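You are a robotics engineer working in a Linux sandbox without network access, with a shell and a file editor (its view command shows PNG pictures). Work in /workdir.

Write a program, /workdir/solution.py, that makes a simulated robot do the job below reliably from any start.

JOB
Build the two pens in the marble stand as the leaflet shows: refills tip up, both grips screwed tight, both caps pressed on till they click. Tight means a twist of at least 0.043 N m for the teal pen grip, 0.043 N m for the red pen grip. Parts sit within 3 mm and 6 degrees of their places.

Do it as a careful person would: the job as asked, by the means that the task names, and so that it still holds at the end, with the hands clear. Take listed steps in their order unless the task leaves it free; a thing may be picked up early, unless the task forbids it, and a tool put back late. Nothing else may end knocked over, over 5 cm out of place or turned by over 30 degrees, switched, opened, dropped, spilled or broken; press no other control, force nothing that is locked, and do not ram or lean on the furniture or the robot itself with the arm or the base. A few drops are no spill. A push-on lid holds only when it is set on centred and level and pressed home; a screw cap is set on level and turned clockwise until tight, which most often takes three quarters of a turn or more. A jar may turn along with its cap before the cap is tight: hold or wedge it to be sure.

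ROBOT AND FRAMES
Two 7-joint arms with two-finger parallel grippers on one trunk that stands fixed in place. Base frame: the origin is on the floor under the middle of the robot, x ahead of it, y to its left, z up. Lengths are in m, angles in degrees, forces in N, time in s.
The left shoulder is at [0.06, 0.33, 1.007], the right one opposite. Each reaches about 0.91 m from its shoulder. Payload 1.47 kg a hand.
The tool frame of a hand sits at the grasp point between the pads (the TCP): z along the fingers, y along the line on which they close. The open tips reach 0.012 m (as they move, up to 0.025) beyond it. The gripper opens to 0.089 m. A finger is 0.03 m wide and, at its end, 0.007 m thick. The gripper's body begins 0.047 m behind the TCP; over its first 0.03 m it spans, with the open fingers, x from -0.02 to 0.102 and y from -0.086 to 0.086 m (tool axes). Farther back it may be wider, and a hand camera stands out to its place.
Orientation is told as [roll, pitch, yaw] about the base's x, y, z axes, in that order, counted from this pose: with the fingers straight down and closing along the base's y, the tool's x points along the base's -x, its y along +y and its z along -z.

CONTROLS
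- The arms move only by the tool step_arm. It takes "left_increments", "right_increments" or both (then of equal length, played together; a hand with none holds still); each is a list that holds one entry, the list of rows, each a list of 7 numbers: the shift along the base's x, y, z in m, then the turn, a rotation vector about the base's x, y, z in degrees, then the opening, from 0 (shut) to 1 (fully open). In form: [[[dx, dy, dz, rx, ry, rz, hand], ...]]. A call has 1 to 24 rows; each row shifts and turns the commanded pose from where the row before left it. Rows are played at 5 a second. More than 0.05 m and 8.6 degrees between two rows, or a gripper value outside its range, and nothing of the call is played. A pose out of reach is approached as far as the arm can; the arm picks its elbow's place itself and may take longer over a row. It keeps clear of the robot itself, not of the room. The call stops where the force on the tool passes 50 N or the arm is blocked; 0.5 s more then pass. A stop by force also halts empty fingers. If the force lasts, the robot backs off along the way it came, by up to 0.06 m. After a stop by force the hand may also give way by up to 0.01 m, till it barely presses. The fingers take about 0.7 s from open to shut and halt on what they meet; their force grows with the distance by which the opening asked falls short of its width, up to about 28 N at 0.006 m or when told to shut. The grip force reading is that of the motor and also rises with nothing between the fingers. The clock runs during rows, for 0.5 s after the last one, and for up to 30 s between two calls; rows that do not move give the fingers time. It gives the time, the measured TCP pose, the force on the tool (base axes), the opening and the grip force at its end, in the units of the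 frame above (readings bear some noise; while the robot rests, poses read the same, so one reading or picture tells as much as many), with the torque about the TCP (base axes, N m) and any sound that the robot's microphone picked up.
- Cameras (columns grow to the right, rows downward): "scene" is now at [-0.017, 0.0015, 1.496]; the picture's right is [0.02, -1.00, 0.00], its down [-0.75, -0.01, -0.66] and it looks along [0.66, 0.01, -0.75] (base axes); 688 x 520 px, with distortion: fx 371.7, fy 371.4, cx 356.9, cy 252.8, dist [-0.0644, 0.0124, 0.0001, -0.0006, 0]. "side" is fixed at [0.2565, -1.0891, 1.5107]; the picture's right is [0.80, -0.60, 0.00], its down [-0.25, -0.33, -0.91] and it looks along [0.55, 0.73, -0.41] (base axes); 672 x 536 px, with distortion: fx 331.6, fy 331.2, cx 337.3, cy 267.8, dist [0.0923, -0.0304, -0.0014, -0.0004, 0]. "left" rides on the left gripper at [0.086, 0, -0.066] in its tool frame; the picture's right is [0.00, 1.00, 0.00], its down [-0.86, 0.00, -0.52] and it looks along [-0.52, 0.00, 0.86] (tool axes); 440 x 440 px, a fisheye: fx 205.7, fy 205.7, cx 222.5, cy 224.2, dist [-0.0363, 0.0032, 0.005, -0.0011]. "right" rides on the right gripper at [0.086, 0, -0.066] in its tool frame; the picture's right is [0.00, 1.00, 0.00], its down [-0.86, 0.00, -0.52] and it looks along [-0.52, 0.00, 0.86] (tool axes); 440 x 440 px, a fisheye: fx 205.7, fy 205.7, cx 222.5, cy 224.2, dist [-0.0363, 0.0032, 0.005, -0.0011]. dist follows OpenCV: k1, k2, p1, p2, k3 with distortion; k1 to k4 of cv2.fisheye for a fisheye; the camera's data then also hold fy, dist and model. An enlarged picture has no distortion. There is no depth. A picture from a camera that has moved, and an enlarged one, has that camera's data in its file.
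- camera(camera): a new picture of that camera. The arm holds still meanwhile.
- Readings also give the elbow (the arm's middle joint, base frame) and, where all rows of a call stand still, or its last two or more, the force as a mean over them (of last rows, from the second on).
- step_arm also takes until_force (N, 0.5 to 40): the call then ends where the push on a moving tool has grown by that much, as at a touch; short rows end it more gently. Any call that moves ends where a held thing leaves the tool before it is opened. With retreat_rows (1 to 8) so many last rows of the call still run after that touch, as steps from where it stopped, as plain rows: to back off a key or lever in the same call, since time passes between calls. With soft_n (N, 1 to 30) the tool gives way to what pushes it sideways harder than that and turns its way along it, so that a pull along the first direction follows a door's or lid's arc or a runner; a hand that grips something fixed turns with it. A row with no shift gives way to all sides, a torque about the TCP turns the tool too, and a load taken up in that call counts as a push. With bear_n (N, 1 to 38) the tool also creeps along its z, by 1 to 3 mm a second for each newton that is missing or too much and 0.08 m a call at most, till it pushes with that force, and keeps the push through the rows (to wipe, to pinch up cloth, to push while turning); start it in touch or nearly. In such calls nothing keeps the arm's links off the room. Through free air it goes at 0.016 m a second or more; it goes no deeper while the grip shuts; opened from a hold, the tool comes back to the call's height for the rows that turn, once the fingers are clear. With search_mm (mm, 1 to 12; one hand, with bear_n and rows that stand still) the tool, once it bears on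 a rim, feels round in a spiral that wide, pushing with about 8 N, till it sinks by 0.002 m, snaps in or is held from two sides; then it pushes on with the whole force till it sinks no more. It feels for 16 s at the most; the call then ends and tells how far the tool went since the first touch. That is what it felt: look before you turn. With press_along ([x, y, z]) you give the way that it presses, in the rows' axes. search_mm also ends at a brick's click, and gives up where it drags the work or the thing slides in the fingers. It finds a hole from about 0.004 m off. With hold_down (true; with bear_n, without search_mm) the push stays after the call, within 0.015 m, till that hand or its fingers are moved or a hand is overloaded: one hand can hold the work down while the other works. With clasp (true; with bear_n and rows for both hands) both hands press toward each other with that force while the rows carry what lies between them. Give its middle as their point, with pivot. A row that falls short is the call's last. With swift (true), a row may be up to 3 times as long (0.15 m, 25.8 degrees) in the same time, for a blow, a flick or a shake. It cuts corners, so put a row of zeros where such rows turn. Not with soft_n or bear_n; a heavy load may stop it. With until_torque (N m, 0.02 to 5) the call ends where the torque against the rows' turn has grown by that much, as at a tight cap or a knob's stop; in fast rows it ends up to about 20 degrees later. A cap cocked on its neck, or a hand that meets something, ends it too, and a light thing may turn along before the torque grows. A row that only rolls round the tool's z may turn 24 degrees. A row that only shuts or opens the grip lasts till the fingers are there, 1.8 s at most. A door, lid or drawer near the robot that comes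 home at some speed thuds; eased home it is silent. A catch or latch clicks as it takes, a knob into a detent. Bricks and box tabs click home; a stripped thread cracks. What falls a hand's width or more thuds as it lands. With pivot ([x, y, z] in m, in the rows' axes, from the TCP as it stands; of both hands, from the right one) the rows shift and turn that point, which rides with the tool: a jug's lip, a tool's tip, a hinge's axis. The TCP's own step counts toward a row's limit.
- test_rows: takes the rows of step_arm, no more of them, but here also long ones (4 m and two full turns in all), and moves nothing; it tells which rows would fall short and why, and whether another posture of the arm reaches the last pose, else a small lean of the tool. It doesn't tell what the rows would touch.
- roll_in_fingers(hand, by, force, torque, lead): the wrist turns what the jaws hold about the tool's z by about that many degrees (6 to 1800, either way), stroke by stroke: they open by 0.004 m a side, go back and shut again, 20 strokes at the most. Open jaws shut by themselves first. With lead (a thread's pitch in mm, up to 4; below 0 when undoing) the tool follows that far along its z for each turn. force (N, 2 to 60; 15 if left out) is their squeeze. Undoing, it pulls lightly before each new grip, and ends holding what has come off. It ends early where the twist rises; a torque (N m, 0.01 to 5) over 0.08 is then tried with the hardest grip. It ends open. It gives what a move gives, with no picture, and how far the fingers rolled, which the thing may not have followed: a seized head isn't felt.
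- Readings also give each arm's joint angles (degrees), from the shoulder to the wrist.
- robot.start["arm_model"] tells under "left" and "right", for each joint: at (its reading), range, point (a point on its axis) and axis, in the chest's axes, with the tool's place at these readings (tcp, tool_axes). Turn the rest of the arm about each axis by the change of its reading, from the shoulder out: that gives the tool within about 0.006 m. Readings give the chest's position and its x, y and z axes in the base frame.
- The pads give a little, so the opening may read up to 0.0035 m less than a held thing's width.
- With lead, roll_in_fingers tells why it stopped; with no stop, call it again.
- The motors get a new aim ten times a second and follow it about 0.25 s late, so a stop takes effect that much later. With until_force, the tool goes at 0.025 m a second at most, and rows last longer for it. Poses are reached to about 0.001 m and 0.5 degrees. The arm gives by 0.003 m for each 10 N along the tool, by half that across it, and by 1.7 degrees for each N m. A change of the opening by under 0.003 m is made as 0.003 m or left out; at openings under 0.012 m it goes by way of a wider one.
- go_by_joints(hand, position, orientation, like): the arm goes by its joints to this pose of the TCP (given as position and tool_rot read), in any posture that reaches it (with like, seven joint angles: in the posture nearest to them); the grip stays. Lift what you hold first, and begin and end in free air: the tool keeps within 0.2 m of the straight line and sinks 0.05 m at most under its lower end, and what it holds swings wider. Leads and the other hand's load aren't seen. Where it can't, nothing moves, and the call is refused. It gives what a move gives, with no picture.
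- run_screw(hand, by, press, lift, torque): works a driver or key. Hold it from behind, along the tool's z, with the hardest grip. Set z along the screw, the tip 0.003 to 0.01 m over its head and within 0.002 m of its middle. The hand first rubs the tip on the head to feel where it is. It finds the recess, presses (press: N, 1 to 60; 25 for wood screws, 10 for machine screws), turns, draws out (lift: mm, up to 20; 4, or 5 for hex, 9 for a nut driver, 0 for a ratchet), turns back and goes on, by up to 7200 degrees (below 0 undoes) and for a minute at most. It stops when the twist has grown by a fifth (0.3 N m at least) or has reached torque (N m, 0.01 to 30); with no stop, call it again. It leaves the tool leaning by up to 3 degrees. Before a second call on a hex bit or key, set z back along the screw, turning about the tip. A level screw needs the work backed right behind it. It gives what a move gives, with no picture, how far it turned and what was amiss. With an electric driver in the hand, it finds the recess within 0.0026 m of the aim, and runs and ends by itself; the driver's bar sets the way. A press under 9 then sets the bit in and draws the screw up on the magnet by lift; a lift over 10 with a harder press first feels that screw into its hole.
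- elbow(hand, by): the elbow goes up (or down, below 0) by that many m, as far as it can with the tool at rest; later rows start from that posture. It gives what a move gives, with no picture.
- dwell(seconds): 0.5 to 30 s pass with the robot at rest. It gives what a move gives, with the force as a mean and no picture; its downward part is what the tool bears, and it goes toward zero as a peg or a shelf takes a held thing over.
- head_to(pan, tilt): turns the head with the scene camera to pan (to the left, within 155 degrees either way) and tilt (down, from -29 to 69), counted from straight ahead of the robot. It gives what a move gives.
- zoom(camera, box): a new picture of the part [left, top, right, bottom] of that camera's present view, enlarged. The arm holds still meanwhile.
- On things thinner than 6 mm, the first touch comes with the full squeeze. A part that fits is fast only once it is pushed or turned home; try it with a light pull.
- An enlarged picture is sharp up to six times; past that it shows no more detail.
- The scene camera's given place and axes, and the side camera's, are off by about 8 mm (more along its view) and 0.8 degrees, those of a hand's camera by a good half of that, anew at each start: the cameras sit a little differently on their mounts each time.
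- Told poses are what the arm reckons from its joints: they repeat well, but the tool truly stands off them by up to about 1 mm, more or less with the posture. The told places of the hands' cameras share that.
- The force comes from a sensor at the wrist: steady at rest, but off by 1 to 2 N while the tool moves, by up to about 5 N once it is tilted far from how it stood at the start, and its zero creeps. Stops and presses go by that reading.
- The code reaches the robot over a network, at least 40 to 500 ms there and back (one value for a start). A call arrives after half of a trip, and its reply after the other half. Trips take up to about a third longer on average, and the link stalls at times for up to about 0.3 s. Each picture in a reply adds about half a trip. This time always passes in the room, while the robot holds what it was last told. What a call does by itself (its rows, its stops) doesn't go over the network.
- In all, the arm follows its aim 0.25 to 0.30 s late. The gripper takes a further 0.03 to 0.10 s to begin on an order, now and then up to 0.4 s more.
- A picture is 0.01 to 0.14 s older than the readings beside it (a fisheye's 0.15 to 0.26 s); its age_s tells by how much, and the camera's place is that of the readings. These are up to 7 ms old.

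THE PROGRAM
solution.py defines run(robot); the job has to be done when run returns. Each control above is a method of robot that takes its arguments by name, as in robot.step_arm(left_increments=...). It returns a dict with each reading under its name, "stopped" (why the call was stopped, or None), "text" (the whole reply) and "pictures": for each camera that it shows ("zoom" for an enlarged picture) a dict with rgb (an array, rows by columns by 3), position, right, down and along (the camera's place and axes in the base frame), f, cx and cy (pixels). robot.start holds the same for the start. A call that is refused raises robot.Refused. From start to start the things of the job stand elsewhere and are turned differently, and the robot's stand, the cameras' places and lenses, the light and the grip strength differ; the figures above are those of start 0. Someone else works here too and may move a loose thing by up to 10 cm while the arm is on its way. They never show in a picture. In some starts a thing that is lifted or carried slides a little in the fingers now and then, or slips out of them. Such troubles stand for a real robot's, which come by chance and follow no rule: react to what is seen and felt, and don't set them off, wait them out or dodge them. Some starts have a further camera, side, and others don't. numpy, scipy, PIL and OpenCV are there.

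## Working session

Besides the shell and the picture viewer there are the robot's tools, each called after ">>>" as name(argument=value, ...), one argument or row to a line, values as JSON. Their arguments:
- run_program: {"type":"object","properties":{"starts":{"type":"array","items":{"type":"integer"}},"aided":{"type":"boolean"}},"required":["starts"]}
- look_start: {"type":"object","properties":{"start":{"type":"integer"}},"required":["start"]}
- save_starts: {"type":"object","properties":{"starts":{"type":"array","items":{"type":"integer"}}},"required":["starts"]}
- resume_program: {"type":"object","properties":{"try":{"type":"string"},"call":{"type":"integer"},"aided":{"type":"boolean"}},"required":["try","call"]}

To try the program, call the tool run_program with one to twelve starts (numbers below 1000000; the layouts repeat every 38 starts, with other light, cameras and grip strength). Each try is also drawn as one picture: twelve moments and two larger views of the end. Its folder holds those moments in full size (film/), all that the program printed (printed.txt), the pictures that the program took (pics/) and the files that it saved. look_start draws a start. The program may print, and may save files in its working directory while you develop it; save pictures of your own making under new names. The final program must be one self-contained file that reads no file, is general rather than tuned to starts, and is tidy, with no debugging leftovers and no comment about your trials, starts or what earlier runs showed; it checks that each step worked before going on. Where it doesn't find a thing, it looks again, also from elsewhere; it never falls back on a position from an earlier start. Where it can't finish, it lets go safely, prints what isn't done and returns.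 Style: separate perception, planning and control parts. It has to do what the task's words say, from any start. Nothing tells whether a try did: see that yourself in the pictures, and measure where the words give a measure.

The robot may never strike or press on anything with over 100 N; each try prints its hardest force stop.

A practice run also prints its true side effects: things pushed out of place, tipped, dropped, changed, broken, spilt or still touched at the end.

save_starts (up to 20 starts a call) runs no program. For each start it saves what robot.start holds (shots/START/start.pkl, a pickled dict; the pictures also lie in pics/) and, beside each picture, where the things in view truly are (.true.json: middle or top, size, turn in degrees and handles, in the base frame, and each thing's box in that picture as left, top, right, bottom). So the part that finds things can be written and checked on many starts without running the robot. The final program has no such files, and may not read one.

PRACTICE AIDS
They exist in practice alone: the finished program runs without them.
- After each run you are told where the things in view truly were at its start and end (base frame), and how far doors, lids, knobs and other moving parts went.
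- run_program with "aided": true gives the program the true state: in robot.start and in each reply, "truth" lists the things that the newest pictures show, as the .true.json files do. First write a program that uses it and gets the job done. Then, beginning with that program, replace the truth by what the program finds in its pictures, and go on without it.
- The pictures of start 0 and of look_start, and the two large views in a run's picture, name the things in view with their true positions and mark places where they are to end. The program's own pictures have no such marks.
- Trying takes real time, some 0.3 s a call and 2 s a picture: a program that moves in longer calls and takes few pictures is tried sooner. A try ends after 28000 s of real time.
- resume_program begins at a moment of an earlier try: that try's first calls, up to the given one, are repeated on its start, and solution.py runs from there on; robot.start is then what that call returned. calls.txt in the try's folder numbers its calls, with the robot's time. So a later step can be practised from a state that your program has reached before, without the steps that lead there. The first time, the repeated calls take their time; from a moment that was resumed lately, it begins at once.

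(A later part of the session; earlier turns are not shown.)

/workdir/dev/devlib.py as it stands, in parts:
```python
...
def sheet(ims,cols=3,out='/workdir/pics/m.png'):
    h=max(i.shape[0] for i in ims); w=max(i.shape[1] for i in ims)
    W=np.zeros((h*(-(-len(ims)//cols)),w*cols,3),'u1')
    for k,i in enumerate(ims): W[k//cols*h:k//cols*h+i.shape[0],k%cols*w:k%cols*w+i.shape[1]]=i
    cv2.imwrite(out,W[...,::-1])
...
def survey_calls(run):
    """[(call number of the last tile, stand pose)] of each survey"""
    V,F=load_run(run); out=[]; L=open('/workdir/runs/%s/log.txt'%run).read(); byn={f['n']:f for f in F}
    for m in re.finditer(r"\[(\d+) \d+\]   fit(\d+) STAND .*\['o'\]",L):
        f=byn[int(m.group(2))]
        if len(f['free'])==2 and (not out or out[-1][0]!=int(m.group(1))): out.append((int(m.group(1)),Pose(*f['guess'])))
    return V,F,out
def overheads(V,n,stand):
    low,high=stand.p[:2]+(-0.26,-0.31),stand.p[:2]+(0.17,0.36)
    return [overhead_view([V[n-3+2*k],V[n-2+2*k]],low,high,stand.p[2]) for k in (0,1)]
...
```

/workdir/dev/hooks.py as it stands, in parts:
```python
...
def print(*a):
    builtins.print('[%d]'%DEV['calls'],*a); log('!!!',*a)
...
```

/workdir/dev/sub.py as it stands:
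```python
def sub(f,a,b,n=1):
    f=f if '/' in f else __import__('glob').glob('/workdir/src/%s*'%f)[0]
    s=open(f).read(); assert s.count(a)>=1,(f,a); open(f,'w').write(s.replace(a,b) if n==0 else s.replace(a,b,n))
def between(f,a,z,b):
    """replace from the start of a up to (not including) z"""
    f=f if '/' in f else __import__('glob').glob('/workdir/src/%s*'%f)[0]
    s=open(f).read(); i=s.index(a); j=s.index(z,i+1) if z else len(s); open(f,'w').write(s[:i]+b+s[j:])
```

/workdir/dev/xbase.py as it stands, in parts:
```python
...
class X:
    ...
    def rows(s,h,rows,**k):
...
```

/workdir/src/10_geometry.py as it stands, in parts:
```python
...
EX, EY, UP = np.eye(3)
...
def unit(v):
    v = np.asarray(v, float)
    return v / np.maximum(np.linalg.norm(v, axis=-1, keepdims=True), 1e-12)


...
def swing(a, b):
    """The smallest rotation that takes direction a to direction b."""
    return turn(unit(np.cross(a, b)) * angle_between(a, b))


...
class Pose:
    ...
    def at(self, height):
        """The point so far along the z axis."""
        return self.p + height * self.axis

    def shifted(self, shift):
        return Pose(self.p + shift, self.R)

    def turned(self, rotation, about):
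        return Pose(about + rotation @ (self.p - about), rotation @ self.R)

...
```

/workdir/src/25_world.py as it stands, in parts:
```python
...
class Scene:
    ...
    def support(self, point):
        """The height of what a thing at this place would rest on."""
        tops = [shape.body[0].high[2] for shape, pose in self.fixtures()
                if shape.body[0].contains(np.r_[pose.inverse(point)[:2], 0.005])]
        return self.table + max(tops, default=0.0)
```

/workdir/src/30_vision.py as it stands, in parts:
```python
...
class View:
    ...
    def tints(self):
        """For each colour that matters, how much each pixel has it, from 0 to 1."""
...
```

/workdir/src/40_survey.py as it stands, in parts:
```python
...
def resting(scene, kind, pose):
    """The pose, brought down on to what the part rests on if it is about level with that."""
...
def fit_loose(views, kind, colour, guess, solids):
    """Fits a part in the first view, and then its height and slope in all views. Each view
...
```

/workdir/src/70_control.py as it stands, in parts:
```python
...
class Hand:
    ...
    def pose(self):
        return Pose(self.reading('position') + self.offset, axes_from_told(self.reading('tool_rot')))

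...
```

```bash
cd /workdir && cat src/80_job*; cat dev/hooks.py dev/inject.py
```

```text
# ======================================================================================
# The job
# ======================================================================================

TIGHT = 0.07                # N m; the twist asked for, and room for the sensor's error
THREAD = 1100               # about how far a grip turns before it is tight
SOCKET_PLAY = 5.0           # how far tightening turns a barrel in its socket
HARDEST_PUSH = 43           # N
ATTEMPTS = 6


@dataclass(frozen=True)
class Step:
    action: object
    kind: Kind
    colour: str
    outcome: str

    def __str__(self):
        return f"the {self.colour} pen's {self.kind.name} {self.outcome}"


class Job:
    """The leaflet's steps, each checked, and tried again after a fresh look if it goes wrong."""

    def __init__(self, robot):
        self.shop = Workshop(robot)
        self.scene = self.shop.scene
        self.done = set()
        self.unsure = False     # of what the last try at a step has left on the pen
        finishes = {GRIPS: [(self.screw, 'screwed tight')],
                    CAPS: [(self.turn_clip, 'turned to the front'), (self.press, 'pressed on')]}
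        self.steps = [Step(action, kind, colour, outcome) for kind, colour in itertools.product(KINDS, COLOURS)
                      for action, outcome in [(self.fit, 'put in place'), *finishes.get(kind, [])]]

    def steps_left(self):
        return [step for step in self.steps if step not in self.done]

    def prepare(self):
        self.shop.get_ready()
        for _ in range(ATTEMPTS):
            try:
                self.shop.find_stand()
                return self.shop.calibrate_both()
            except Trouble as trouble:
                print(f'Trouble with getting ready: {trouble}.')
        raise Trouble('the cameras could not be calibrated')

    def work(self):
        self.prepare()
        failures, surveyed = collections.Counter(), False
        while self.steps_left():
            step = self.steps_left()[0]
            try:
                if not surveyed:
                    self.recover(step, failures[step])
                    surveyed = True
                step.action(step.kind, step.colour)
                self.done.add(step)
                self.unsure = False
            except Trouble as trouble:
                print(f'Trouble with getting {step}: {trouble}.')
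                failures[step] += 1
                surveyed, self.unsure = False, True
                if failures[step] == ATTEMPTS:
                    return

    def recover(self, step, failures):
        """Frees empty fingers, looks over the table, and puts a load down that keeps failing."""
        shop = self.shop
        with contextlib.suppress(Trouble):
            if shop.load:
                shop.check_load()
        for hand in shop.hands.values():
            if not shop.outline(hand) and hand.asked == 0:
                hand.grip(hand.opening + 0.012)
        shop.survey()
        if shop.load and failures > 1:
            self.put_aside(step.colour)

    def put_aside(self, colour):
        shop, load = self.shop, self.shop.load
        rest = plan_putting(self.scene, shop.arms, load.hand.side, load.part, load.held, colour)
        if not rest:
            raise Trouble(f'there is no room to put the {load.part.kind.name} down')
        shop.take_over(load.hand.side)
        shop.put_down(rest)

    def finish(self):
        """Lets go of anything that is still held, and takes the hands away."""
        shop = self.shop
        if shop.load:
            with contextlib.suppress(Trouble):
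                self.put_aside(None)
        for hand in shop.hands.values():
            with contextlib.suppress(Trouble):
                if not shop.outline(hand) and hand.asked == 0:
                    hand.grip(hand.opening + 0.012)
                if self.scene.stand:
                    shop.travel(hand, shop.parking(hand))

    # ---- putting a part in place ----

    def fit(self, kind, colour):
        """Puts a part into a pen, and takes it up again if it is then seen to sit too high."""
        shop, scene = self.shop, self.scene
        place, own = kind.seat + kind.travel, colour if kind.coloured else None
        height = self.height_on_pen(kind, colour, place) if self.unsure and not shop.load else None
        for _ in range(3):
            if height and height > place + 0.002:
                scene.loose.append(Part(kind, own, scene.in_pen(colour, height)))
                self.pick_up(scene.loose[-1:], colour)
            elif height is not None:
                return scene.pens[colour].append(Part(kind, own, scene.in_pen(colour, place)))
            elif not shop.load:
                self.pick_up(scene.supply(kind, colour), colour)
            if not any(self.insert(colour) for _ in range(3)):
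                raise Trouble('it does not go in')
            shop.let_go(kind.widths[1] + 0.012)
            height = self.height_on_pen(kind, colour, place)
            if height is None:
                break
        raise Trouble('it is not seen in its place')

    def pick_up(self, parts, colour):
        """Takes one of these parts for a pen; a part that lies awkwardly is first shifted."""
        shop = self.shop
        if not parts:
            raise Trouble('the part was not found')
        for _ in range(4):
            pick = plan_pick(self.scene, shop.arms, parts, colour)
            pick, rest = (pick, None) if pick else plan_shift(self.scene, shop.arms, parts, colour)
            if not pick:
                break
            if shop.approach(pick):
                shop.take(pick)
                if not rest:
                    return
                shop.put_down(rest)
        raise Trouble('no hand can get at the part')

    def line_up(self, colour):
        """Holds the load beside a pen's mouth, and measures both in one picture. Gives the pose
        that the part would have on the socket's floor."""
        shop, scene, load = self.shop, self.scene, self.shop.load
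        hand, kind = shop.take_over(load.hand.side), load.part.kind
        placing = plan_placing(scene, hand.arm, load.part, load.held, colour)
        if not placing:
            raise Trouble('the hand cannot bring it to the pen')
        over = scene.in_pen(colour, kind.entry + HOVER) @ upright(np.zeros(3), placing[1])
        tool = over @ load.held.inverse
        forward = unit(np.cross(UP, tool.R[:, 1]))
        shop.travel(hand, tool.shifted(forward * (-0.022 if forward @ ((tool @ CAMERA_MOUNT).p - over.p) > -0.015 else 0.022)))
        shop.check_load()
        guess = hand.pose @ load.held
        mouth = scene.in_pen(colour, min(kind.entry, NECK.z1)).p
        views = [hand.look([guess.p, guess.at(min(kind.shape.length, CAP.length)), mouth], 0.018)]
        if kind.shape.length > CAP.length:
            views.append(hand.look([guess.p, guess.at(kind.shape.length)], 0.016))
        pose = find_in_hand(views, kind, views[0].tool @ load.held, scene.solids())
        if not pose:
            raise Trouble('it is not seen in the fingers')
        load.held = views[0].tool.inverse @ pose
        floor = find_pen(views[0], scene, colour, {BARRELS: SOCKET, CAPS: RING}.get(kind, BARREL_TOP), [(kind.shape, pose)])
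        if floor is None:
            raise Trouble('the pen is not where it was')
        return Pose(floor, over.R)

    def insert(self, colour):
        """Lowers the load into a pen, feeling for the mouth if it misses; tells whether it went in."""
        floor, load = self.line_up(colour), self.shop.load
        hand, kind = load.hand, load.part.kind
        tool = floor.shifted((kind.entry + 0.003) * UP) @ load.held.inverse
        hand.move(tool.shifted((HOVER - 0.003) * UP), pace=0.01)
        if not hand.feel_down(HOVER - 0.003, 3, pace=0.004):
            hand.settle(tool)

        def height():
            return (hand.pose @ load.held).p[2] - floor.p[2]

        low, searches = release_height(kind, load.held) - 0.002, 0
        while True:
            before = height()
            hand.feel_down(max(before - low, 0), 3)
            self.shop.check_load()
            stuck = height() > before - 0.0015
            if height() < kind.engaged or stuck and searches == 2:
                return height() < kind.engaged
            if stuck:
                hand.search_down(0.003)
                searches += 1

    def inspector(self, colour):
        """The hand that is at the stand; if neither is, the one on that pen's side."""
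        pen = self.scene.in_pen(colour, 0).p
        return self.shop.take_over(min(self.shop.hands.values(), key=lambda hand: apart(hand.pose.p, pen)).side)

    def height_on_pen(self, kind, colour, expected):
        """How high the foot of a part is seen in a pen, or None. A height that is more than
        expected has to be borne out from other sides."""
        low, heights = STAND_TOP - SOCKET_FLOOR if kind is BARRELS else SHOULDER, []
        for view in self.shop.inspect(self.inspector(colour), colour, low, kind.seat + kind.shape.length):
            height = find_on_pen(view, self.scene, colour, kind)
            heights += [] if height is None else [height]
            if heights and np.mean(heights) < expected + 0.0012:
                break
        return float(np.median(heights)) if heights else None

    # ---- turning and pressing a part on its pen ----

    def pinpoint(self, hand, colour):
        """The foot of the top part of a pen, from where the hand is. A part that has come off
        has to be put in place anew."""
        part = self.scene.pens[colour][-1]
        foot = find_top_part(hand.look(part.skin, 0.008), self.scene, part)
        if foot is None:
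            self.doubt(colour)
        return foot

    def doubt(self, colour):
        part = self.scene.pens[colour].pop()
        self.done -= {step for step in self.steps if step.kind is part.kind and step.colour == colour}
        raise Trouble(f'the {part.kind.name} is not seen on the pen')

    def reach_for(self, hand, sweep, colour, azimuth):
        """Brings the open fingers round the top part of a pen, and gives that part's foot."""
        shop, part = self.shop, self.scene.pens[colour][-1]
        shop.travel(hand, shop.hover(hand, sweep.tool(part.pose.p, azimuth), part, sweep.opening), sweep.opening)
        foot = self.pinpoint(hand, colour)
        tool = sweep.tool(foot, azimuth)
        above = shop.hover(hand, tool, part, sweep.opening)
        hand.move(above)
        if hand.feel_down(above.p[2] - tool.p[2], 4, pace=0.004):
            raise Trouble('the fingers met something on the pen')
        hand.settle(tool)
        return foot

    def clasp(self, hand, kind):
        hand.grip(0)
        if not kind.widths[0] - 0.004 < hand.opening < kind.widths[1] + 0.002:
            raise Trouble(f'the fingers did not close on the {kind.name}')

    def screw(self, kind, colour):
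        """Turns the grip stroke by stroke, until two strokes in a row meet the full twist at once."""
        part = self.scene.pens[colour][-1]
        sweep = plan_sweep(self.scene, self.shop.arms, part, colour)
        hand, step = self.shop.take_over(sweep.side), 8 if sweep.tilt else 20
        foot = self.reach_for(hand, sweep, colour, sweep.high)
        turned = firm = 0
        while True:
            self.clasp(hand, kind)
            hand.play([hand.aim.shifted(-0.001 * UP)])
            met = turned > THREAD and hand.play(sweep.arc(hand.aim, foot, sweep.high - 30, 3), until_torque=TIGHT)['stopped']
            firm, end = (firm + 1, sweep.high - 45) if met else (0, sweep.low)
            hand.play(sweep.arc(hand.aim, foot, end, 5 if met else step))
            turned += sweep.high - end
            if firm == 2:
                break
            hand.grip(sweep.opening)
            if turned > 2 * THREAD:
                raise Trouble('it does not get tight')
            hand.play(sweep.arc(hand.aim, foot, sweep.high, step) + [sweep.tool(foot, sweep.high)])
            hand.settle(sweep.tool(foot, sweep.high), 0.0007)
        hand.play(sweep.arc(hand.aim, foot, end + SOCKET_PLAY, 2.5))
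        hand.grip(sweep.opening)
        height = self.height_on_pen(kind, colour, kind.seat)
        if height is None or height > kind.seat + 0.0015:
            raise Trouble('it is not down on its seat')
        part.pose = self.scene.in_pen(colour, kind.seat)

    def clip_heading(self, hand, colour):
        part = self.scene.pens[colour][-1]
        for view in self.shop.inspect(hand, colour, SHOULDER, CAPS.seat + CAP.length):
            foot = find_top_part(view, self.scene, part)
            if foot is not None:
                return find_clip(view, upright(foot), colour)
        self.doubt(colour)

    def turn_clip(self, kind, colour):
        """Turns a cap on its pen until its clip faces the front."""
        sweep = plan_sweep(self.scene, self.shop.arms, self.scene.pens[colour][-1], colour)
        for _ in range(7):
            clip = self.clip_heading(self.inspector(colour), colour)
            error = wrap(self.scene.stand.yaw + 180 - clip)
            if abs(error) < 2.5:
                return
            hand = self.shop.take_over(sweep.side)
            azimuth, end = sweep.stroke_for(clip, error)
            foot = self.reach_for(hand, sweep, colour, azimuth)
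            self.clasp(hand, kind)
            hand.play(sweep.arc(hand.aim, foot, end, 6))
            hand.grip(sweep.opening)
        raise Trouble('the clip does not come to the front')

    def press(self, kind, colour):
        """Presses a cap on with the shut finger tips till it clicks, and feels whether it is home."""
        shop, part = self.shop, self.scene.pens[colour][-1]
        side, tool = plan_touch(shop.arms, part.pose.at(CAP.length))
        hand = shop.take_over(side)
        shop.travel(hand, tool.shifted(0.025 * UP), 0.035)
        top = self.pinpoint(hand, colour) + CAP.length * UP
        hand.grip(0)
        if not shop.feel_height(hand, top):
            self.doubt(colour)
        clicked = hand.push(HARDEST_PUSH)
        home, height = self.scene.in_pen(colour, kind.seat), shop.feel_height(hand, top)
        if not height or height > home.at(CAP.length)[2] + (0.0015 if clicked else 0.0008):
            raise Trouble('it did not click home')
        part.pose = home


def run(robot):
    job = Job(robot)
    try:
        job.work()
    except Trouble as trouble:
        print(f'Stopped: {trouble}.')
    job.finish()
    for step in job.steps_left():
        print(f'Not done: {step}.')

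# ---- development hooks (never part of the final file) ----
import pickle, time, traceback, builtins
DEV={'n':0,'truth':{},'calls':0,'clock':0,'fits':[]}
_log=open('log.txt','w')
def log(*a):
    builtins.print('[%d %.0f]'%(DEV['calls'],DEV['clock']),*a,file=_log,flush=True)
def print(*a):
    builtins.print('[%d]'%DEV['calls'],*a); log('!!!',*a)
def mm(v): return (np.asarray(v)*1000).round(1).tolist()
def _shape_name(shape):
    return next((k for k,v in globals().items() if v is shape and k.isupper()),'shape')
_fit_shape=fit_shape
def fit_shape(views,shape,guess,freedoms,solids=(),colour=None):
    fit=_fit_shape(views,shape,guess,freedoms,solids,colour)
    DEV['n']+=1
    tags=[getattr(v,'tag','o') for v in views]
    log('  fit%d'%DEV['n'],_shape_name(shape),'q%.2f'%fit.quality,mm(fit.pose.p),'d',mm(fit.pose.p-guess.p),'ax',np.degrees(fit.pose.axis).round(1).tolist(),'yaw %.1f'%fit.pose.yaw,tags)
    P=lambda p:(p.p,p.R)
    DEV['fits'].append(dict(n=DEV['n'],tags=tags,shape=_shape_name(shape),guess=P(guess),pose=P(fit.pose),q=fit.quality,colour=colour,
        free=[(f.direction,f.span,f.sigma,f.pivot) for f in freedoms],solids=[(_shape_name(s),P(p)) for s,p in solids]))
    return fit
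_look=Hand.look
def _look2(self,points,margin=0.012):
    v=_look(self,points,margin); v.tag=DEV['calls']
    DEV.setdefault('views',{})[v.tag]=dict(f=v.f,c=v.centre,cp=v.camera.p,cR=v.camera.R,tp=v.tool.p,tR=v.tool.R,op=v.opening,side=self.side,truth=DEV['truth'])
    return v
Hand.look=_look2
_call=Link.call
def _call2(self,control,**a):
    DEV['calls']+=1
    try: r=_call(self,control,**a)
    except Trouble as e: log('   refused',str(e)[:200]); raise
    DEV['clock']=r.get('clock',DEV['clock'])
    if r.get('truth'): DEV['truth']=r['truth']
    extra={k:v for k,v in r.items() if k not in('text','pictures','truth','clock','taken') and not k.startswith(('left','right','chest','head','stopped in')) and v}
    if 'stopped' in extra: extra['stopped']=extra['stopped'][:110]
    if control!='zoom':
        s='left' if ('left_increments' in a or a.get('hand')=='left') else 'right'
        log('   .',s[0],control if control!='step_arm' else len(a[s+'_increments'][0]),{k:v for k,v in a.items() if 'incr' not in k and k not in('like','position','orientation','hand')} or '',mm(r[s+'_position']),'F',r[s+'_contact_force'],'T',r[s+'_torque'],'op',r[s+'_opening'],'q',[round(q) for q in r[s+'_joint angles']],extra or '')
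    return r
Link.call=_call2
def _traced(owner,name,after=None):
    f=getattr(owner,name) if owner else globals()[name]
    def g(*a,**k):
        if owner: log('>>',name,*[x if isinstance(x,str) else getattr(x,'name',None) or getattr(x,'side','') for x in a[1:]])
        r=f(*a,**k)
        if after: log('<<',name,after(r,*a))
        return r
    if owner: setattr(owner,name,g)
    else: globals()[name]=g
def _true(word): return [(t['name'],mm(t['centre']),t.get('yaw'),t.get('tilt')) for t in DEV['truth'] if word in t['name'] and 'rack' not in t['name']]
def _parts(scene): return '\n'+'\n'.join('      %s %s %s ax %s'%(p.colour,p.kind.name,mm(p.middle),p.pose.axis.round(2)) for p in scene.loose)+'\n      '+str([(n,mm(p.p),round(p.yaw,1)) for n in('stand','leaflet','rack','board') for p in[getattr(scene,n)] if p])
for _n in ('fit','screw','press','insert','recover','reach_for','turn_clip','put_aside'): _traced(Job,_n)
for _n in ('approach','take','put_down'): _traced(Workshop,_n)
_traced(Workshop,'feel_height',lambda r,s,h,p:(r and round(r*1000,2),mm(p)))
_traced(None,'still_possible',lambda r,*a:r)
_traced(Workshop,'calibrate',lambda r,s,h:(mm(h.correction.p),turn_vector(h.correction.R).round(2).tolist(),mm(r.p),round(r.yaw,2)))
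_traced(None,'calibrate_camera',lambda r,*a:(mm(r[1]),round(r[2],2),list(map(len,a[0]))))
_traced(None,'survey',lambda r,scene,*a:_parts(scene))
_traced(None,'plan_pick',lambda r,*a:r and (r.side,'tilt',round(angle_between(r.held.axis,-UP)),'held',mm(r.held.p),'gap',r.gap,'az',round(heading(r.tool.R[:,0]))))
_traced(None,'plan_sweep',lambda r,*a:(r.side,r.tilt,round(r.low),round(r.high)))
_traced(None,'refind',lambda r,v,s,part,span:(r and mm(r.at(part.kind.shape.length/2)),sorted(_true(part.kind.name),key=lambda t:np.linalg.norm(np.array(t[1])/1000-part.middle))[:1]))
_traced(None,'find_in_hand',lambda r,v,kind,g,s:(r and mm(r.at(kind.shape.length/2)),'guess',mm(g.at(kind.shape.length/2)),sorted(_true(kind.name),key=lambda t:np.linalg.norm(np.array(t[1])/1000-g.p))[:1]))
_traced(None,'find_on_pen',lambda r,v,s,c,kind:(r and round((r-kind.seat)*1000,2),[t for t in _true(kind.name)+(_true('barrel') if kind is GRIPS else []) if apart(np.array(t[1])/1000,s.in_pen(c,0).p)<.02]))
_traced(None,'plan_touch',lambda r,*a:(r[0],round(angle_between(r[1].axis,-UP))))
_traced(None,'plan_shift',lambda r,*a:r[0] and (r[0].side,r[0].width,mm(r[1].p)))
_traced(None,'find_clip',lambda r,v,cap,c:(round(r,1),_true(c+' pen cap')))
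_run=run
def run(robot):
    try: _run(robot)
    except Exception:
        log(traceback.format_exc()); builtins.print(traceback.format_exc()[-900:])
    pickle.dump(dict(views=DEV.get('views'),fits=DEV['fits'],states=DEV.get('states')),open('dev.pkl','wb'))
    builtins.print('clock',DEV['clock'],'calls',DEV['calls'])
_steps_left=Job.steps_left
def _state(job):
    P=lambda p:p and (p.p.tolist(),p.R.tolist()); PP=lambda q:(KINDS.index(q.kind),q.colour,P(q.pose)); s=job.scene
    return dict(calls=DEV['calls'],fix={n:P(getattr(s,n)) for n in('stand','leaflet','rack','board')},loose=[PP(q) for q in s.loose],pens={c:[PP(q) for q in s.pens[c]] for c in COLOURS},
      hands={k:(P(h.aim),h.asked,P(h.correction),h.offset.tolist(),{a:(v if a!='rgb' else None) for a,v in h.lens.items() if a in('f','cx','cy','dist','rgb')}) for k,h in job.shop.hands.items()},done=[str(x) for x in job.done],start=DEV['start'])
def _steps_left2(self):
    if not self.shop.load and self.scene.stand and DEV.get('saved')!=DEV['calls']:
        DEV['saved']=DEV['calls']; DEV.setdefault('states',{})[DEV['calls']]=_state(self)
    return _steps_left(self)
Job.steps_left=_steps_left2
RESUME=None
_init=Job.__init__
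def _init2(self,robot):
    J=lambda x:{k:J(v) for k,v in x.items()} if isinstance(x,dict) else np.asarray(x).tolist()
    if not RESUME:
        DEV['start']={k:J(robot.start[k]) for k in('arm_model','chest position','chest axes')}
        return _init(self,robot)
    R=RESUME; DEV['calls']=R['calls']; DEV['start']=R['start']; P=lambda p:p and Pose(np.array(p[0]),np.array(p[1])); PP=lambda q:Part(KINDS[q[0]],q[1],P(q[2]))
    robot.start.update(R['start']); robot.start['pictures']={k:dict(h[4],rgb=np.zeros((440,440,3))) for k,h in R['hands'].items()}
    _init(self,robot); s=self.scene
    for n,p in R['fix'].items(): setattr(s,n,P(p))
    s.loose=[PP(q) for q in R['loose']]; s.pens={c:[PP(q) for q in R['pens'][c]] for c in COLOURS}
    for k,h in self.shop.hands.items():
        e=R['hands'][k]; h.aim,h.asked,h.correction,h.offset=P(e[0]),e[1],P(e[2]),np.array(e[3])
    self.done={x for x in self.steps if str(x) in R['done']}
    self.prepare=lambda:None
    first=[R.get('skip_survey',True)]; rec=self.recover
    def recover(*a):
        if first[0]: first[0]=False
        else: rec(*a)
    self.recover=recover
Job.__init__=_init2

# ---- practice only: let a part fall on the way, to exercise the recovery ----
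INJECT=dict(kinds=('barrel','ring','refill','grip'),stop="the teal pen's grip screwed tight")
_travel=Workshop.travel
def _travel2(self,hand,goal,opening=None):
    if 'rng' not in DEV:
        DEV['rng']=np.random.default_rng(int(abs(hand.lens['f']*1e4))%100000); DEV['todo']={k:(0 if k=='grip' else int(DEV['rng'].integers(2))) for k in INJECT['kinds']}; DEV['seen']={}
    load=self.load
    if load and load.hand is hand and DEV.get('lining') and load.part.kind.name in DEV['todo']:
        name=load.part.kind.name
        if sum(self.scene.has(load.part.kind,c) for c in COLOURS)==DEV['todo'][name]:
            del DEV['todo'][name]
            up,across,down=route(self.scene,hand.arm,hand.aim,goal,hand.asked,self.outline(hand))
            way=up+across[1:]; k=int(DEV['rng'].integers(1,len(way)))
            hand.play(hand.cut(way[1:k+1],0.04)); hand.asked=load.width+0.01; hand.play(hand.cut(way[k:k+3]+way[k:k+3][-1:]*2,0.04)); hand.grip(0)
            log('INJECTED',name,mm((way[k]@load.held).p))
            raise Trouble('injected drop')
    return _travel(self,hand,goal,opening)
Workshop.travel=_travel2
_line_up=Job.line_up
def _line_up2(self,colour):
    DEV['lining']=True
    try: return _line_up(self,colour)
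    finally: DEV['lining']=False
Job.line_up=_line_up2
_init3=Job.__init__
def _init4(self,robot):
    _init3(self,robot)
    if INJECT['stop']: self.steps=self.steps[:[str(s) for s in self.steps].index(INJECT['stop'])]
Job.__init__=_init4
```

```bash
cd /workdir && cat dev/devlib.py dev/t_loose.py dev/a31.py dev/a32.py dev/sub.py dev/lg.sh; ls runs | tail -30
```

```text
import glob,pickle,sys
src=''.join(open(f).read() for f in sorted(glob.glob('/workdir/src/*.py')))
exec(compile(src,'all_src','exec'),globals())
def overlay(view,fit,shape,solids=(),scale=1,gamma=0.7,text=None):
    im=(255*(view.rgb/255)**gamma).astype('u1')
    im=cv2.resize(im,None,fx=scale,fy=scale)
    pts,n=visible_edges(view,shape,fit.pose,solids)
    if len(pts):
        px,found=match_edges(view,pts,n,2.0)
        for u,f in zip((view.project(pts)+.5)*scale-.5,found): cv2.circle(im,(int(round(u[0])),int(round(u[1]))),0 if scale==1 else 1,(0,255,0) if f else (255,0,255),-1)
    cv2.putText(im,text or '%.2f'%fit.quality,(5,15),0,0.5,(255,255,0))
    return im
def sheet(ims,cols=3,out='/workdir/pics/m.png'):
    h=max(i.shape[0] for i in ims); w=max(i.shape[1] for i in ims)
    W=np.zeros((h*(-(-len(ims)//cols)),w*cols,3),'u1')
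    for k,i in enumerate(ims): W[k//cols*h:k//cols*h+i.shape[0],k%cols*w:k%cols*w+i.shape[1]]=i
    cv2.imwrite(out,W[...,::-1])
def xview(e,corr=None):
    pic=e['pic']; h=e['h']
    tool=Pose(np.array(e['read'][h+'_position']),axes_from_told(e['read'][h+'_tool_rot']))
    U,_,V=np.linalg.svd(np.array([pic['right'],pic['down'],pic['along']]).T)
    cam=Pose(np.array(pic['position']),U@V).toward(tool@CAMERA_MOUNT,0.5)
    return View(pic,cam if corr is None else cam@corr,tool,e['read'][h+'_opening'])
def load_survey(d):
    o=pickle.load(open(d+'/survey.pkl','rb')); V={'left':[],'right':[]}
    for e in o['views']:
        V[e['side']].append(View(e['rgb'],e['f'],e['c'],Pose(e['cp'],e['cR']),Pose(e['tp'],e['tR']),e['op']))
    return V,list(o['truth'].values())
import os,re
from PIL import Image
def run_views(d):
    d=d if d.startswith('/') else '/workdir/runs/'+d
    ps=sorted(glob.glob(d+'/pics/*_zoom.png'),key=lambda f:int(os.path.basename(f).split('_')[0])); vs=sorted(glob.glob(d+'/view*.npz'),key=lambda f:int(re.findall(r'\d+',os.path.basename(f))[0]))
    ps=ps[len(ps)-len(vs):]; out={}
    for p,f in zip(ps,vs):
        e=np.load(f); v=View(np.array(Image.open(p).convert('RGB')),float(e['f']),e['c'],Pose(e['cp'],e['cR']),Pose(e['tp'],e['tR']),float(e['op']))
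        v.tag=int(re.findall(r'\d+',os.path.basename(f))[0]); v.pic=int(os.path.basename(p).split('_')[0]); v.side=str(e['side']); out[v.tag]=v
    return out
def load_run(d):
    d=d if d.startswith('/') else '/workdir/runs/'+d
    o=pickle.load(open(d+'/dev.pkl','rb')); V={}
    pics=sorted(glob.glob(d+'/pics/*_zoom.png'),key=lambda f:int(os.path.basename(f).split('_')[0]))
    tags=sorted(o['views']); pics=pics[len(pics)-len(tags):]
    class Lazy(dict):
        def __missing__(s,k):
            e=o['views'][k]; p=pics[tags.index(k)]
            v=View(np.array(Image.open(p).convert('RGB')),e['f'],e['c'],Pose(e['cp'],e['cR']),Pose(e['tp'],e['tR']),e['op'])
            v.tag=k; v.side=e['side']; v.truth=e['truth']; v.file=p; s[k]=v; return v
    L=Lazy(); L.tags=tags
    return L,o['fits']
def fit_of(f): return Fit(Pose(*f['pose']),f['q'],[])
def solids_of(f): return [(globals()[n],Pose(*p)) for n,p in f['solids']]
def frees_of(f): return [Freedom(*x) for x in f['free']]
def survey_calls(run):
    """[(call number of the last tile, stand pose)] of each survey"""
    V,F=load_run(run); out=[]; L=open('/workdir/runs/%s/log.txt'%run).read(); byn={f['n']:f for f in F}
    for m in re.finditer(r"\[(\d+) \d+\]   fit(\d+) STAND .*\['o'\]",L):
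        f=byn[int(m.group(2))]
        if len(f['free'])==2 and (not out or out[-1][0]!=int(m.group(1))): out.append((int(m.group(1)),Pose(*f['guess'])))
    return V,F,out
def overheads(V,n,stand):
    low,high=stand.p[:2]+(-0.26,-0.31),stand.p[:2]+(0.17,0.36)
    return [overhead_view([V[n-3+2*k],V[n-2+2*k]],low,high,stand.p[2]) for k in (0,1)]
def load_state(run,call):
    o=pickle.load(open('/workdir/runs/%s/dev.pkl'%run,'rb')); R=o['states'][max(k for k in o['states'] if k<=call)]
    P=lambda p:p and Pose(np.array(p[0]),np.array(p[1])); PP=lambda q:Part(KINDS[q[0]],q[1],P(q[2])); s=Scene()
    for n,p in R['fix'].items(): setattr(s,n,P(p))
    s.loose=[PP(q) for q in R['loose']]; s.pens={c:[PP(q) for q in R['pens'][c]] for c in COLOURS}
    return s,[ArmModel(R['start'],k) for k in SIDES]
# all identify() groups of a shape, compared with the truth
exec(open('/workdir/dev/devlib.py').read())
from multiprocessing import Pool
NAME=sys.argv[2]; S=globals()[NAME]
def work(run):
    V,F=load_run(run); out=[]
    for i,a in enumerate(F[:-3]):
        b=F[i+1]
        if a['shape']==b['shape']==NAME and len(b['tags'])==2 and 'o' not in b['tags'] and abs(a['free'][0][1]-.006)<1e-9:
            vs=[V[t] for t in b['tags']]; pose=Pose(*b['pose']); q=[F[i+2]['q'],F[i+3]['q']]
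            T=[np.array(t['centre']) for v in vs for t in (v.truth or []) if NAME.lower() in t['name'] and 'rack' not in t['name']]
            d=min([t-pose.at(S.length/2) for t in T],key=np.linalg.norm,default=np.ones(3))
            tint=tint_of(vs,S,pose,a['colour'],solids_of(a)); Q=.7*max(q)+.3*np.mean(q)
            ims=[]
            for v,f in zip(vs,F[i+2:i+4]):
                im=overlay(v,fit_of(f),S,solids_of(a),text='%s %d %.2f'%(run[-3:],v.tag,f['q'])); ims.append(cv2.resize(im,(330,330)))
            out.append((run[-8:],b['tags'],(d*1000).round(1),q,Q,tint,pose.axis.round(2),ims))
    return out
R=sum(Pool(2).map(work,sorted(glob.glob('/workdir/runs/%s*'%sys.argv[1]))),[])
pickle.dump(R,open('/tmp/loose.pkl','wb'))
for k,r in enumerate(R):
    if r[4]>.4 and r[5]>.1 or np.linalg.norm(r[2])<20: print(k,r[0],r[1],'true-fit',r[2],np.round(r[3],2),'Q %.2f tint %.2f'%r[4:6],r[6])
exec(open('/workdir/dev/devlib.py').read())
ims=[]
for run,after,word in [a.split(':') for a in sys.argv[1:]]:
    V,F,S=survey_calls(run); S=[s for s in S if s[0]>int(after)][:2]
    for n,stand in S:
        T=[t for k in range(n-3,n+1) for t in V[k].truth if word in t['name'] and t['centre'][2]<.79 and t.get('tilt',0) not in(0,180)]
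        if not T: print(run,n,'none'); continue
        print(run,n,T[0]['centre'],T[0]['yaw'],T[0]['tilt'])
        for o in overheads(V,n,stand):
            c=o.project(np.array(T[0]['centre'])); s=150 if word=='refill' else 70
            ims.append(cv2.resize(cv2.getRectSubPix(np.clip(o.rgb,0,255).astype('u1'),(s,s),tuple(map(float,c))),(330,330),interpolation=cv2.INTER_CUBIC)); cv2.putText(ims[-1],'%s %d'%(run[-3:],n),(5,15),0,.5,(255,255,0))
sheet(ims,4)
exec(open('/workdir/dev/devlib.py').read())
V,F,S=survey_calls(sys.argv[1]); ims=[]
for n,stand in [s for s in S if s[0]>int(sys.argv[2])][:int(sys.argv[3])]:
    for o in overheads(V,n,stand):
        im=np.clip(o.rgb,0,255).astype('u1').copy()
        if len(sys.argv)>4: im[o.tints[sys.argv[4]]>.5]=(255,0,255)
        cv2.putText(im,'%d'%n,(5,15),0,.5,(255,255,0)); ims.append(im)
sheet(ims,2)
def sub(f,a,b,n=1):
    f=f if '/' in f else __import__('glob').glob('/workdir/src/%s*'%f)[0]
    s=open(f).read(); assert s.count(a)>=1,(f,a); open(f,'w').write(s.replace(a,b) if n==0 else s.replace(a,b,n))
def between(f,a,z,b):
    """replace from the start of a up to (not including) z"""
    f=f if '/' in f else __import__('glob').glob('/workdir/src/%s*'%f)[0]
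    s=open(f).read(); i=s.index(a); j=s.index(z,i+1) if z else len(s); open(f,'w').write(s[:i]+b+s[j:])
#!/bin/bash
# lg.sh RUN FROM TO [grep -v pattern]
awk -v a=$2 -v b=$3 '{n=substr($1,2)+0; if ($1 ~ /^\[/) keep=(n>=a && n<=b); if (keep) print}' /workdir/runs/$1/log.txt | grep -v "${4:-XXXX}" | sed 's/ T \[[^]]*\]//; s/np.float64//g; s/stopped in row//; s/the force on the tool changed by as much as was asked.*/FORCE/; s/, /,/g' | cut -c1-${W:-210}
026_start77
026_start80
026_start82
026_start86
026_start91
026_start99
027_start153
027_start158
027_start161
027_start164
027_start165
027_start166
027_start168
027_start169
027_start172
027_start173
027_start179
027_start184
028_start192
028_start193
028_start195
028_start197
028_start201
028_start208
028_start209
028_start212
028_start214
028_start215
028_start216
028_start218
```

```bash
cd /workdir && grep -h "INJECTED\|!!!" runs/028_start201/log.txt runs/028_start215/log.txt | cut -c1-150; python3 - <<'E'
exec(open('/workdir/dev/devlib.py').read())
for run in ('028_start201','028_start215'):
    V,F,S=survey_calls(run)
    print(run,[s[0] for s in S])
    n=S[-1][0]
    print([(t['name'],t['centre'],t['yaw'],t.get('tilt')) for k in range(n-3,n+1) for t in V[k].truth if 'ring' in t['name']])
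E
```

```text
[89 180] INJECTED barrel [683.7, 175.6, 796.3]
[89 180] !!! Trouble with getting the teal pen's barrel put in place: injected drop.
[203 402] INJECTED ring [527.0, 118.1, 819.8]
[203 402] !!! Trouble with getting the red pen's ring put in place: injected drop.
[299 534] !!! Trouble with getting the red pen's ring put in place: the part was not found.
[395 661] !!! Trouble with getting the red pen's ring put in place: the part was not found.
[490 791] !!! Trouble with getting the red pen's ring put in place: the part was not found.
[587 923] !!! Trouble with getting the red pen's ring put in place: the part was not found.
[682 1054] !!! Trouble with getting the red pen's ring put in place: the part was not found.
[684 1062] !!! Not done: the red pen's ring put in place.
[684 1062] !!! Not done: the teal pen's refill put in place.
[684 1062] !!! Not done: the red pen's refill put in place.
[684 1062] !!! Not done: the teal pen's grip put in place.
[85 146] INJECTED barrel [734.0, 195.9, 796.2]
[85 146] !!! Trouble with getting the teal pen's barrel put in place: injected drop.
[197 326] INJECTED ring [687.7, -191.3, 819.2]
[197 326] !!! Trouble with getting the red pen's ring put in place: injected drop.
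[295 426] !!! Trouble with getting the red pen's ring put in place: the part was not found.
[391 523] !!! Trouble with getting the red pen's ring put in place: the part was not found.
[433 579] !!! Trouble with getting the red pen's ring put in place: the ring is not where it was.
[534 684] !!! Trouble with getting the red pen's ring put in place: the part was not found.
[633 789] !!! Trouble with getting the red pen's ring put in place: the part was not found.
[634 795] !!! Not done: the red pen's ring put in place.
[634 795] !!! Not done: the teal pen's refill put in place.
[634 795] !!! Not done: the red pen's refill put in place.
[634 795] !!! Not done: the teal pen's grip put in place.
028_start201 [63, 97, 211, 239, 269, 307, 335, 365, 402, 430, 460, 497, 526, 557, 594, 622, 652]
[('brass ring', [0.534, 0.113, 0.75], -121.0, 90), ('brass ring', [0.67, 0.03, 0.84], 34.0, 0), ('brass ring', [0.534, 0.113, 0.75], -121.0, 90), ('brass ring', [0.67, 0.03, 0.84], 34.0, 0), ('brass ring', [0.534, 0.113, 0.75], -121.0, 90), ('brass ring', [0.67, 0.03, 0.84], 34.0, 0), ('brass ring', [0.534, 0.113, 0.75], -121.0, 90), ('brass ring', [0.67, 0.03, 0.84], 34.0, 0)]
028_start215 [60, 94, 206, 234, 265, 302, 330, 360, 398, 440, 472, 502, 542, 572, 602]
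[('brass ring', [0.687, -0.184, 0.75], -161.0, 90), ('brass ring', [0.721, 0.08, 0.84], 158.0, 0), ('brass ring', [0.687, -0.184, 0.75], -161.0, 90), ('brass ring', [0.721, 0.08, 0.84], 158.0, 0), ('brass ring', [0.687, -0.184, 0.75], -161.0, 90), ('brass ring', [0.721, 0.08, 0.84], 158.0, 0), ('brass ring', [0.687, -0.184, 0.75], -161.0, 90), ('brass ring', [0.721, 0.08, 0.84], 158.0, 0)]
```

```bash
cd /workdir && python3 - <<'E'
exec(open('/workdir/dev/devlib.py').read())
ims=[]
for run in ('028_start201','028_start215'):
    V,F,S=survey_calls(run)
    n,stand=S[2]
    for o in overheads(V,n,stand):
        im=np.clip(o.rgb,0,255).astype('u1').copy()
        ims.append(im)
        im=im.copy(); im[o.tints['gold']>.5]=(255,0,255); ims.append(im)
sheet(ims[:4],2,'/workdir/pics/m.png'); sheet(ims[4:],2,'/workdir/pics/m2.png')
E
```

```text
(no output)
```

View /workdir/pics/m.png

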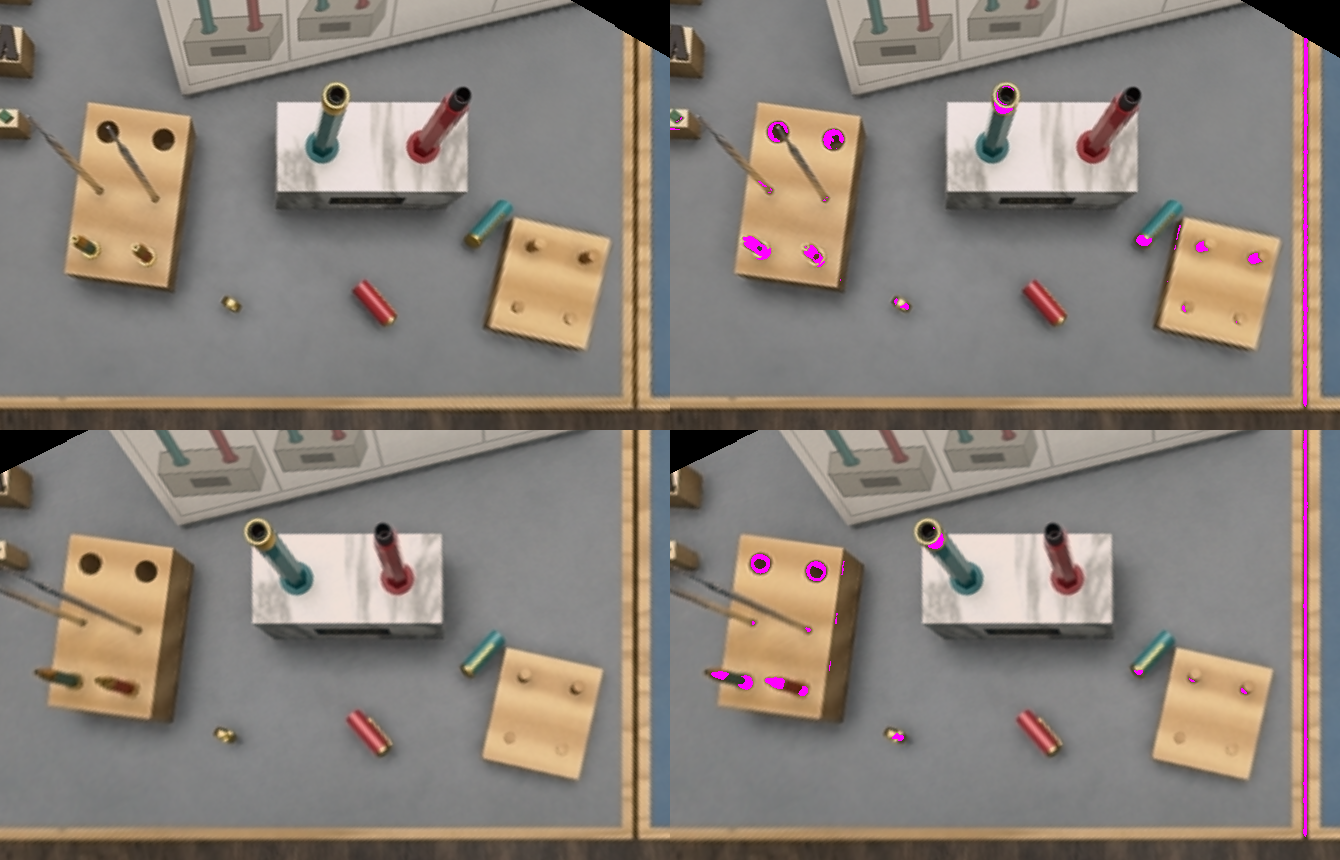

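View /workdir/pics/m2.png

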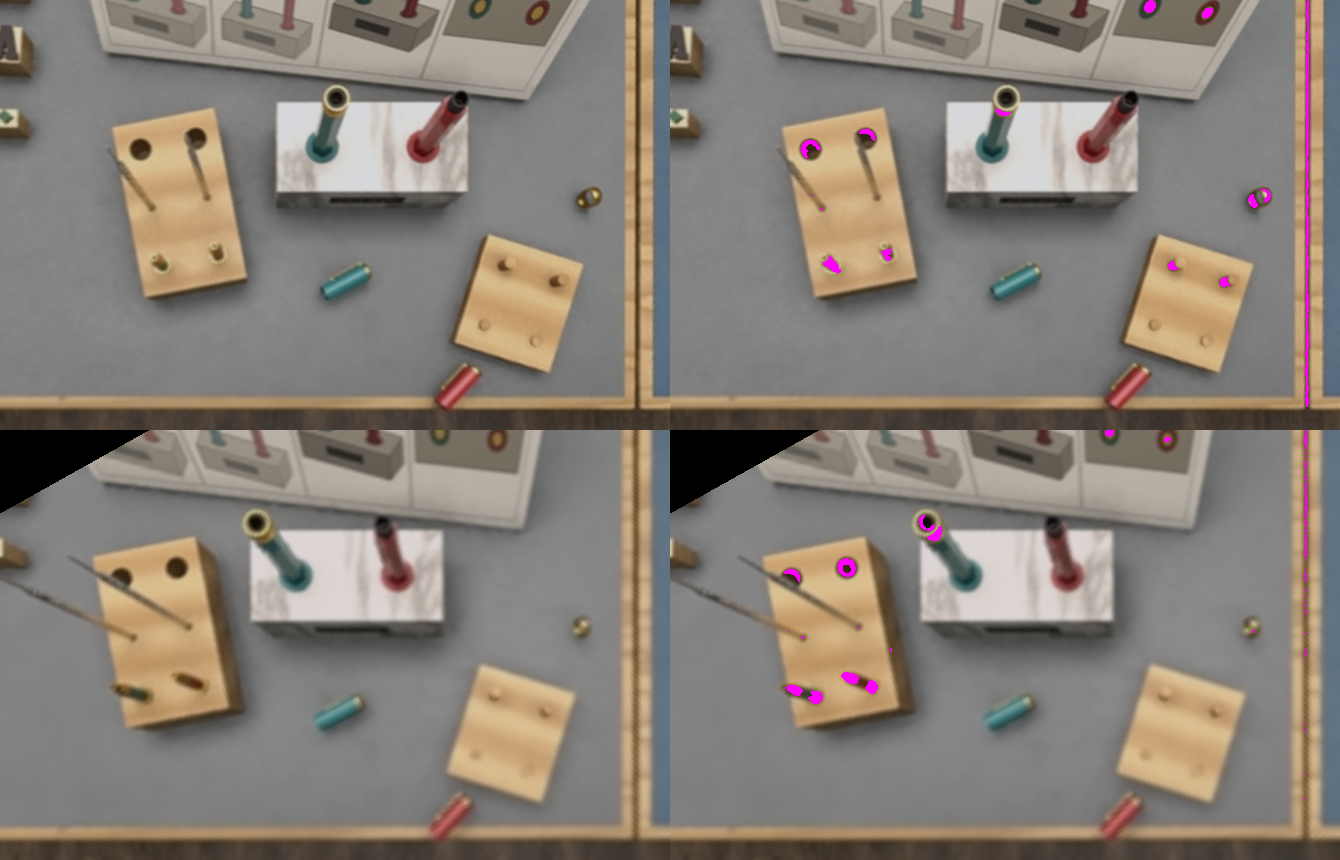

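```bash
cd /workdir && cp -r src dev/src_v4 && python3 - <<'E'
exec(open('dev/sub.py').read())
between('40','def resting(scene, kind, pose):','def fit_loose(','''def resting(scene, kind, pose):
    """The pose, settled on what the part rests on if it is about level with that."""
    middle = pose.at(kind.shape.length / 2)
    if pose.axis[2] > 0.8:
        lift, axis = scene.support(middle) - pose.p[2], pose.axis
    else:
        forward = unit(pose.axis * [1, 1, 0])
        fitted = pose.axis[2] / (pose.axis @ forward)
        along = np.linspace(-0.5, 0.5, 25) * kind.shape.length * (pose.axis @ forward)
        floors = np.array([scene.support(middle + step * forward) for step in along]) + kind.radius
        slopes = np.round(fitted, 2) + np.linspace(-0.1, 0.1, 21)
        heights = (floors - np.outer(slopes, along)).max(axis=1)
        best = np.argmin(heights + 0.003 * abs(slopes - fitted))
        lift, axis = heights[best] - middle[2], forward + slopes[best] * UP
    return pose.turned(swing(pose.axis, axis), middle).shifted(lift * UP) if -0.004 < lift < 0.01 else pose


''')
E
cat > dev/t_racked.py <<'E'
# qualities of find_racked fits against whether a part truly stands there
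exec(open('/workdir/dev/devlib.py').read())
for run in sorted(glob.glob('/workdir/runs/%s*'%sys.argv[1])):
    o=pickle.load(open(run+'/dev.pkl','rb')); F=o['fits']; rows={}
    for i,a in enumerate(F[:-1]):
        b=F[i+1]
        if a['shape']==b['shape'] and a['shape'] in('REFILL','GRIP','BARREL') and len(a['free'])==2==len(b['free']) and abs(a['free'][0][1]-.002)<1e-9 and np.allclose(a['guess'][0],b['guess'][0]) and a['tags']!=b['tags']:
            S=globals()[a['shape']]; m=Pose(*a['guess']).at(S.length/2)
            T=[t for k in a['tags']+b['tags'] for t in (o['views'][k]['truth'] or []) if a['shape'].lower() in t['name'] and 'rack' not in t['name'] and np.linalg.norm(np.array(t['centre'])-m)<.008]
            rows.setdefault((a['shape'],bool(T)),[]).append((round(max(a['q'],b['q']),2),round(min(a['q'],b['q']),2),a['n']))
    print(run[-8:],' | '.join('%s %s %s'%(k[0][:3],'T' if k[1] else 'F',sorted(v)[:2] if k[1] else sorted(v)[-2:]) for k,v in sorted(rows.items()) if k[0]=='REFILL' or len(sys.argv)>2))
E
python3 dev/t_racked.py 028; python3 dev/t_racked.py 027
```

```text
start192 REF F [(0.25, 0.0, 583), (0.41, 0.0, 636)] | REF T [(0.86, 0.75, 458), (0.89, 0.86, 106)]
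start193 REF F [(0.32, 0.0, 438), (0.54, 0.0, 256)] | REF T [(0.83, 0.81, 102), (0.89, 0.75, 49)]
start195 REF F [(0.0, 0.0, 395), (0.0, 0.0, 397)] | REF T [(0.88, 0.84, 49), (0.95, 0.83, 255)]
start197 REF F [(0.26, 0.0, 350), (0.3, 0.0, 270)] | REF T [(0.88, 0.87, 110), (0.92, 0.89, 108)]
start201 REF T [(0.86, 0.82, 861), (0.86, 0.84, 695)]
start208 REF F [(0.31, 0.0, 463), (0.31, 0.0, 688)] | REF T [(0.88, 0.0, 106), (0.94, 0.89, 104)]
start209 REF F [(0.13, 0.0, 395), (0.21, 0.0, 471)] | REF T [(0.84, 0.82, 327), (0.85, 0.79, 107)]
start212 REF F [(0.21, 0.0, 611), (0.24, 0.0, 487)] | REF T [(0.85, 0.84, 309), (0.89, 0.58, 49)]
start214 REF F [(0.27, 0.0, 778), (0.65, 0.0, 262)] | REF T [(0.91, 0.87, 192), (0.93, 0.86, 106)]
start215 REF T [(0.76, 0.74, 599), (0.79, 0.72, 1102)]
start216 REF F [(0.36, 0.13, 387), (0.67, 0.0, 257)] | REF T [(0.9, 0.88, 309), (0.9, 0.9, 105)]
start218 REF F [(0.0, 0.0, 392), (0.21, 0.0, 394)] | REF T [(0.89, 0.83, 106), (0.92, 0.9, 104)]
start153 REF F [(0.0, 0.0, 170), (0.15, 0.0, 172)] | REF T [(0.94, 0.88, 49), (0.98, 0.88, 47)]
start158 REF T [(0.88, 0.83, 50), (0.97, 0.88, 48)]
start161 REF T [(0.85, 0.71, 51), (0.97, 0.81, 49)]
start164 REF F [(0.23, 0.0, 145), (0.34, 0.0, 211)] | REF T [(0.92, 0.5, 49), (0.98, 0.85, 47)]
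start165 REF T [(0.9, 0.86, 127), (0.94, 0.84, 129)]
start166 REF T [(0.83, 0.5, 119), (0.89, 0.82, 248)]
start168 REF T [(0.98, 0.9, 47), (1.0, 0.81, 49)]
start169 REF F [(0.21, 0.0, 248), (0.33, 0.0, 246)] | REF T [(0.88, 0.84, 47), (0.95, 0.5, 125)]
start172 REF T [(0.98, 0.42, 52), (1.0, 0.87, 50)]
start173 REF T [(0.98, 0.89, 47), (1.0, 0.91, 49)]
start179 REF T [(0.97, 0.0, 49), (0.98, 0.88, 47)]
start184 REF F [(0.0, 0.0, 168), (0.0, 0.0, 170)] | REF T [(0.98, 0.85, 47), (1.0, 0.78, 49)]
```

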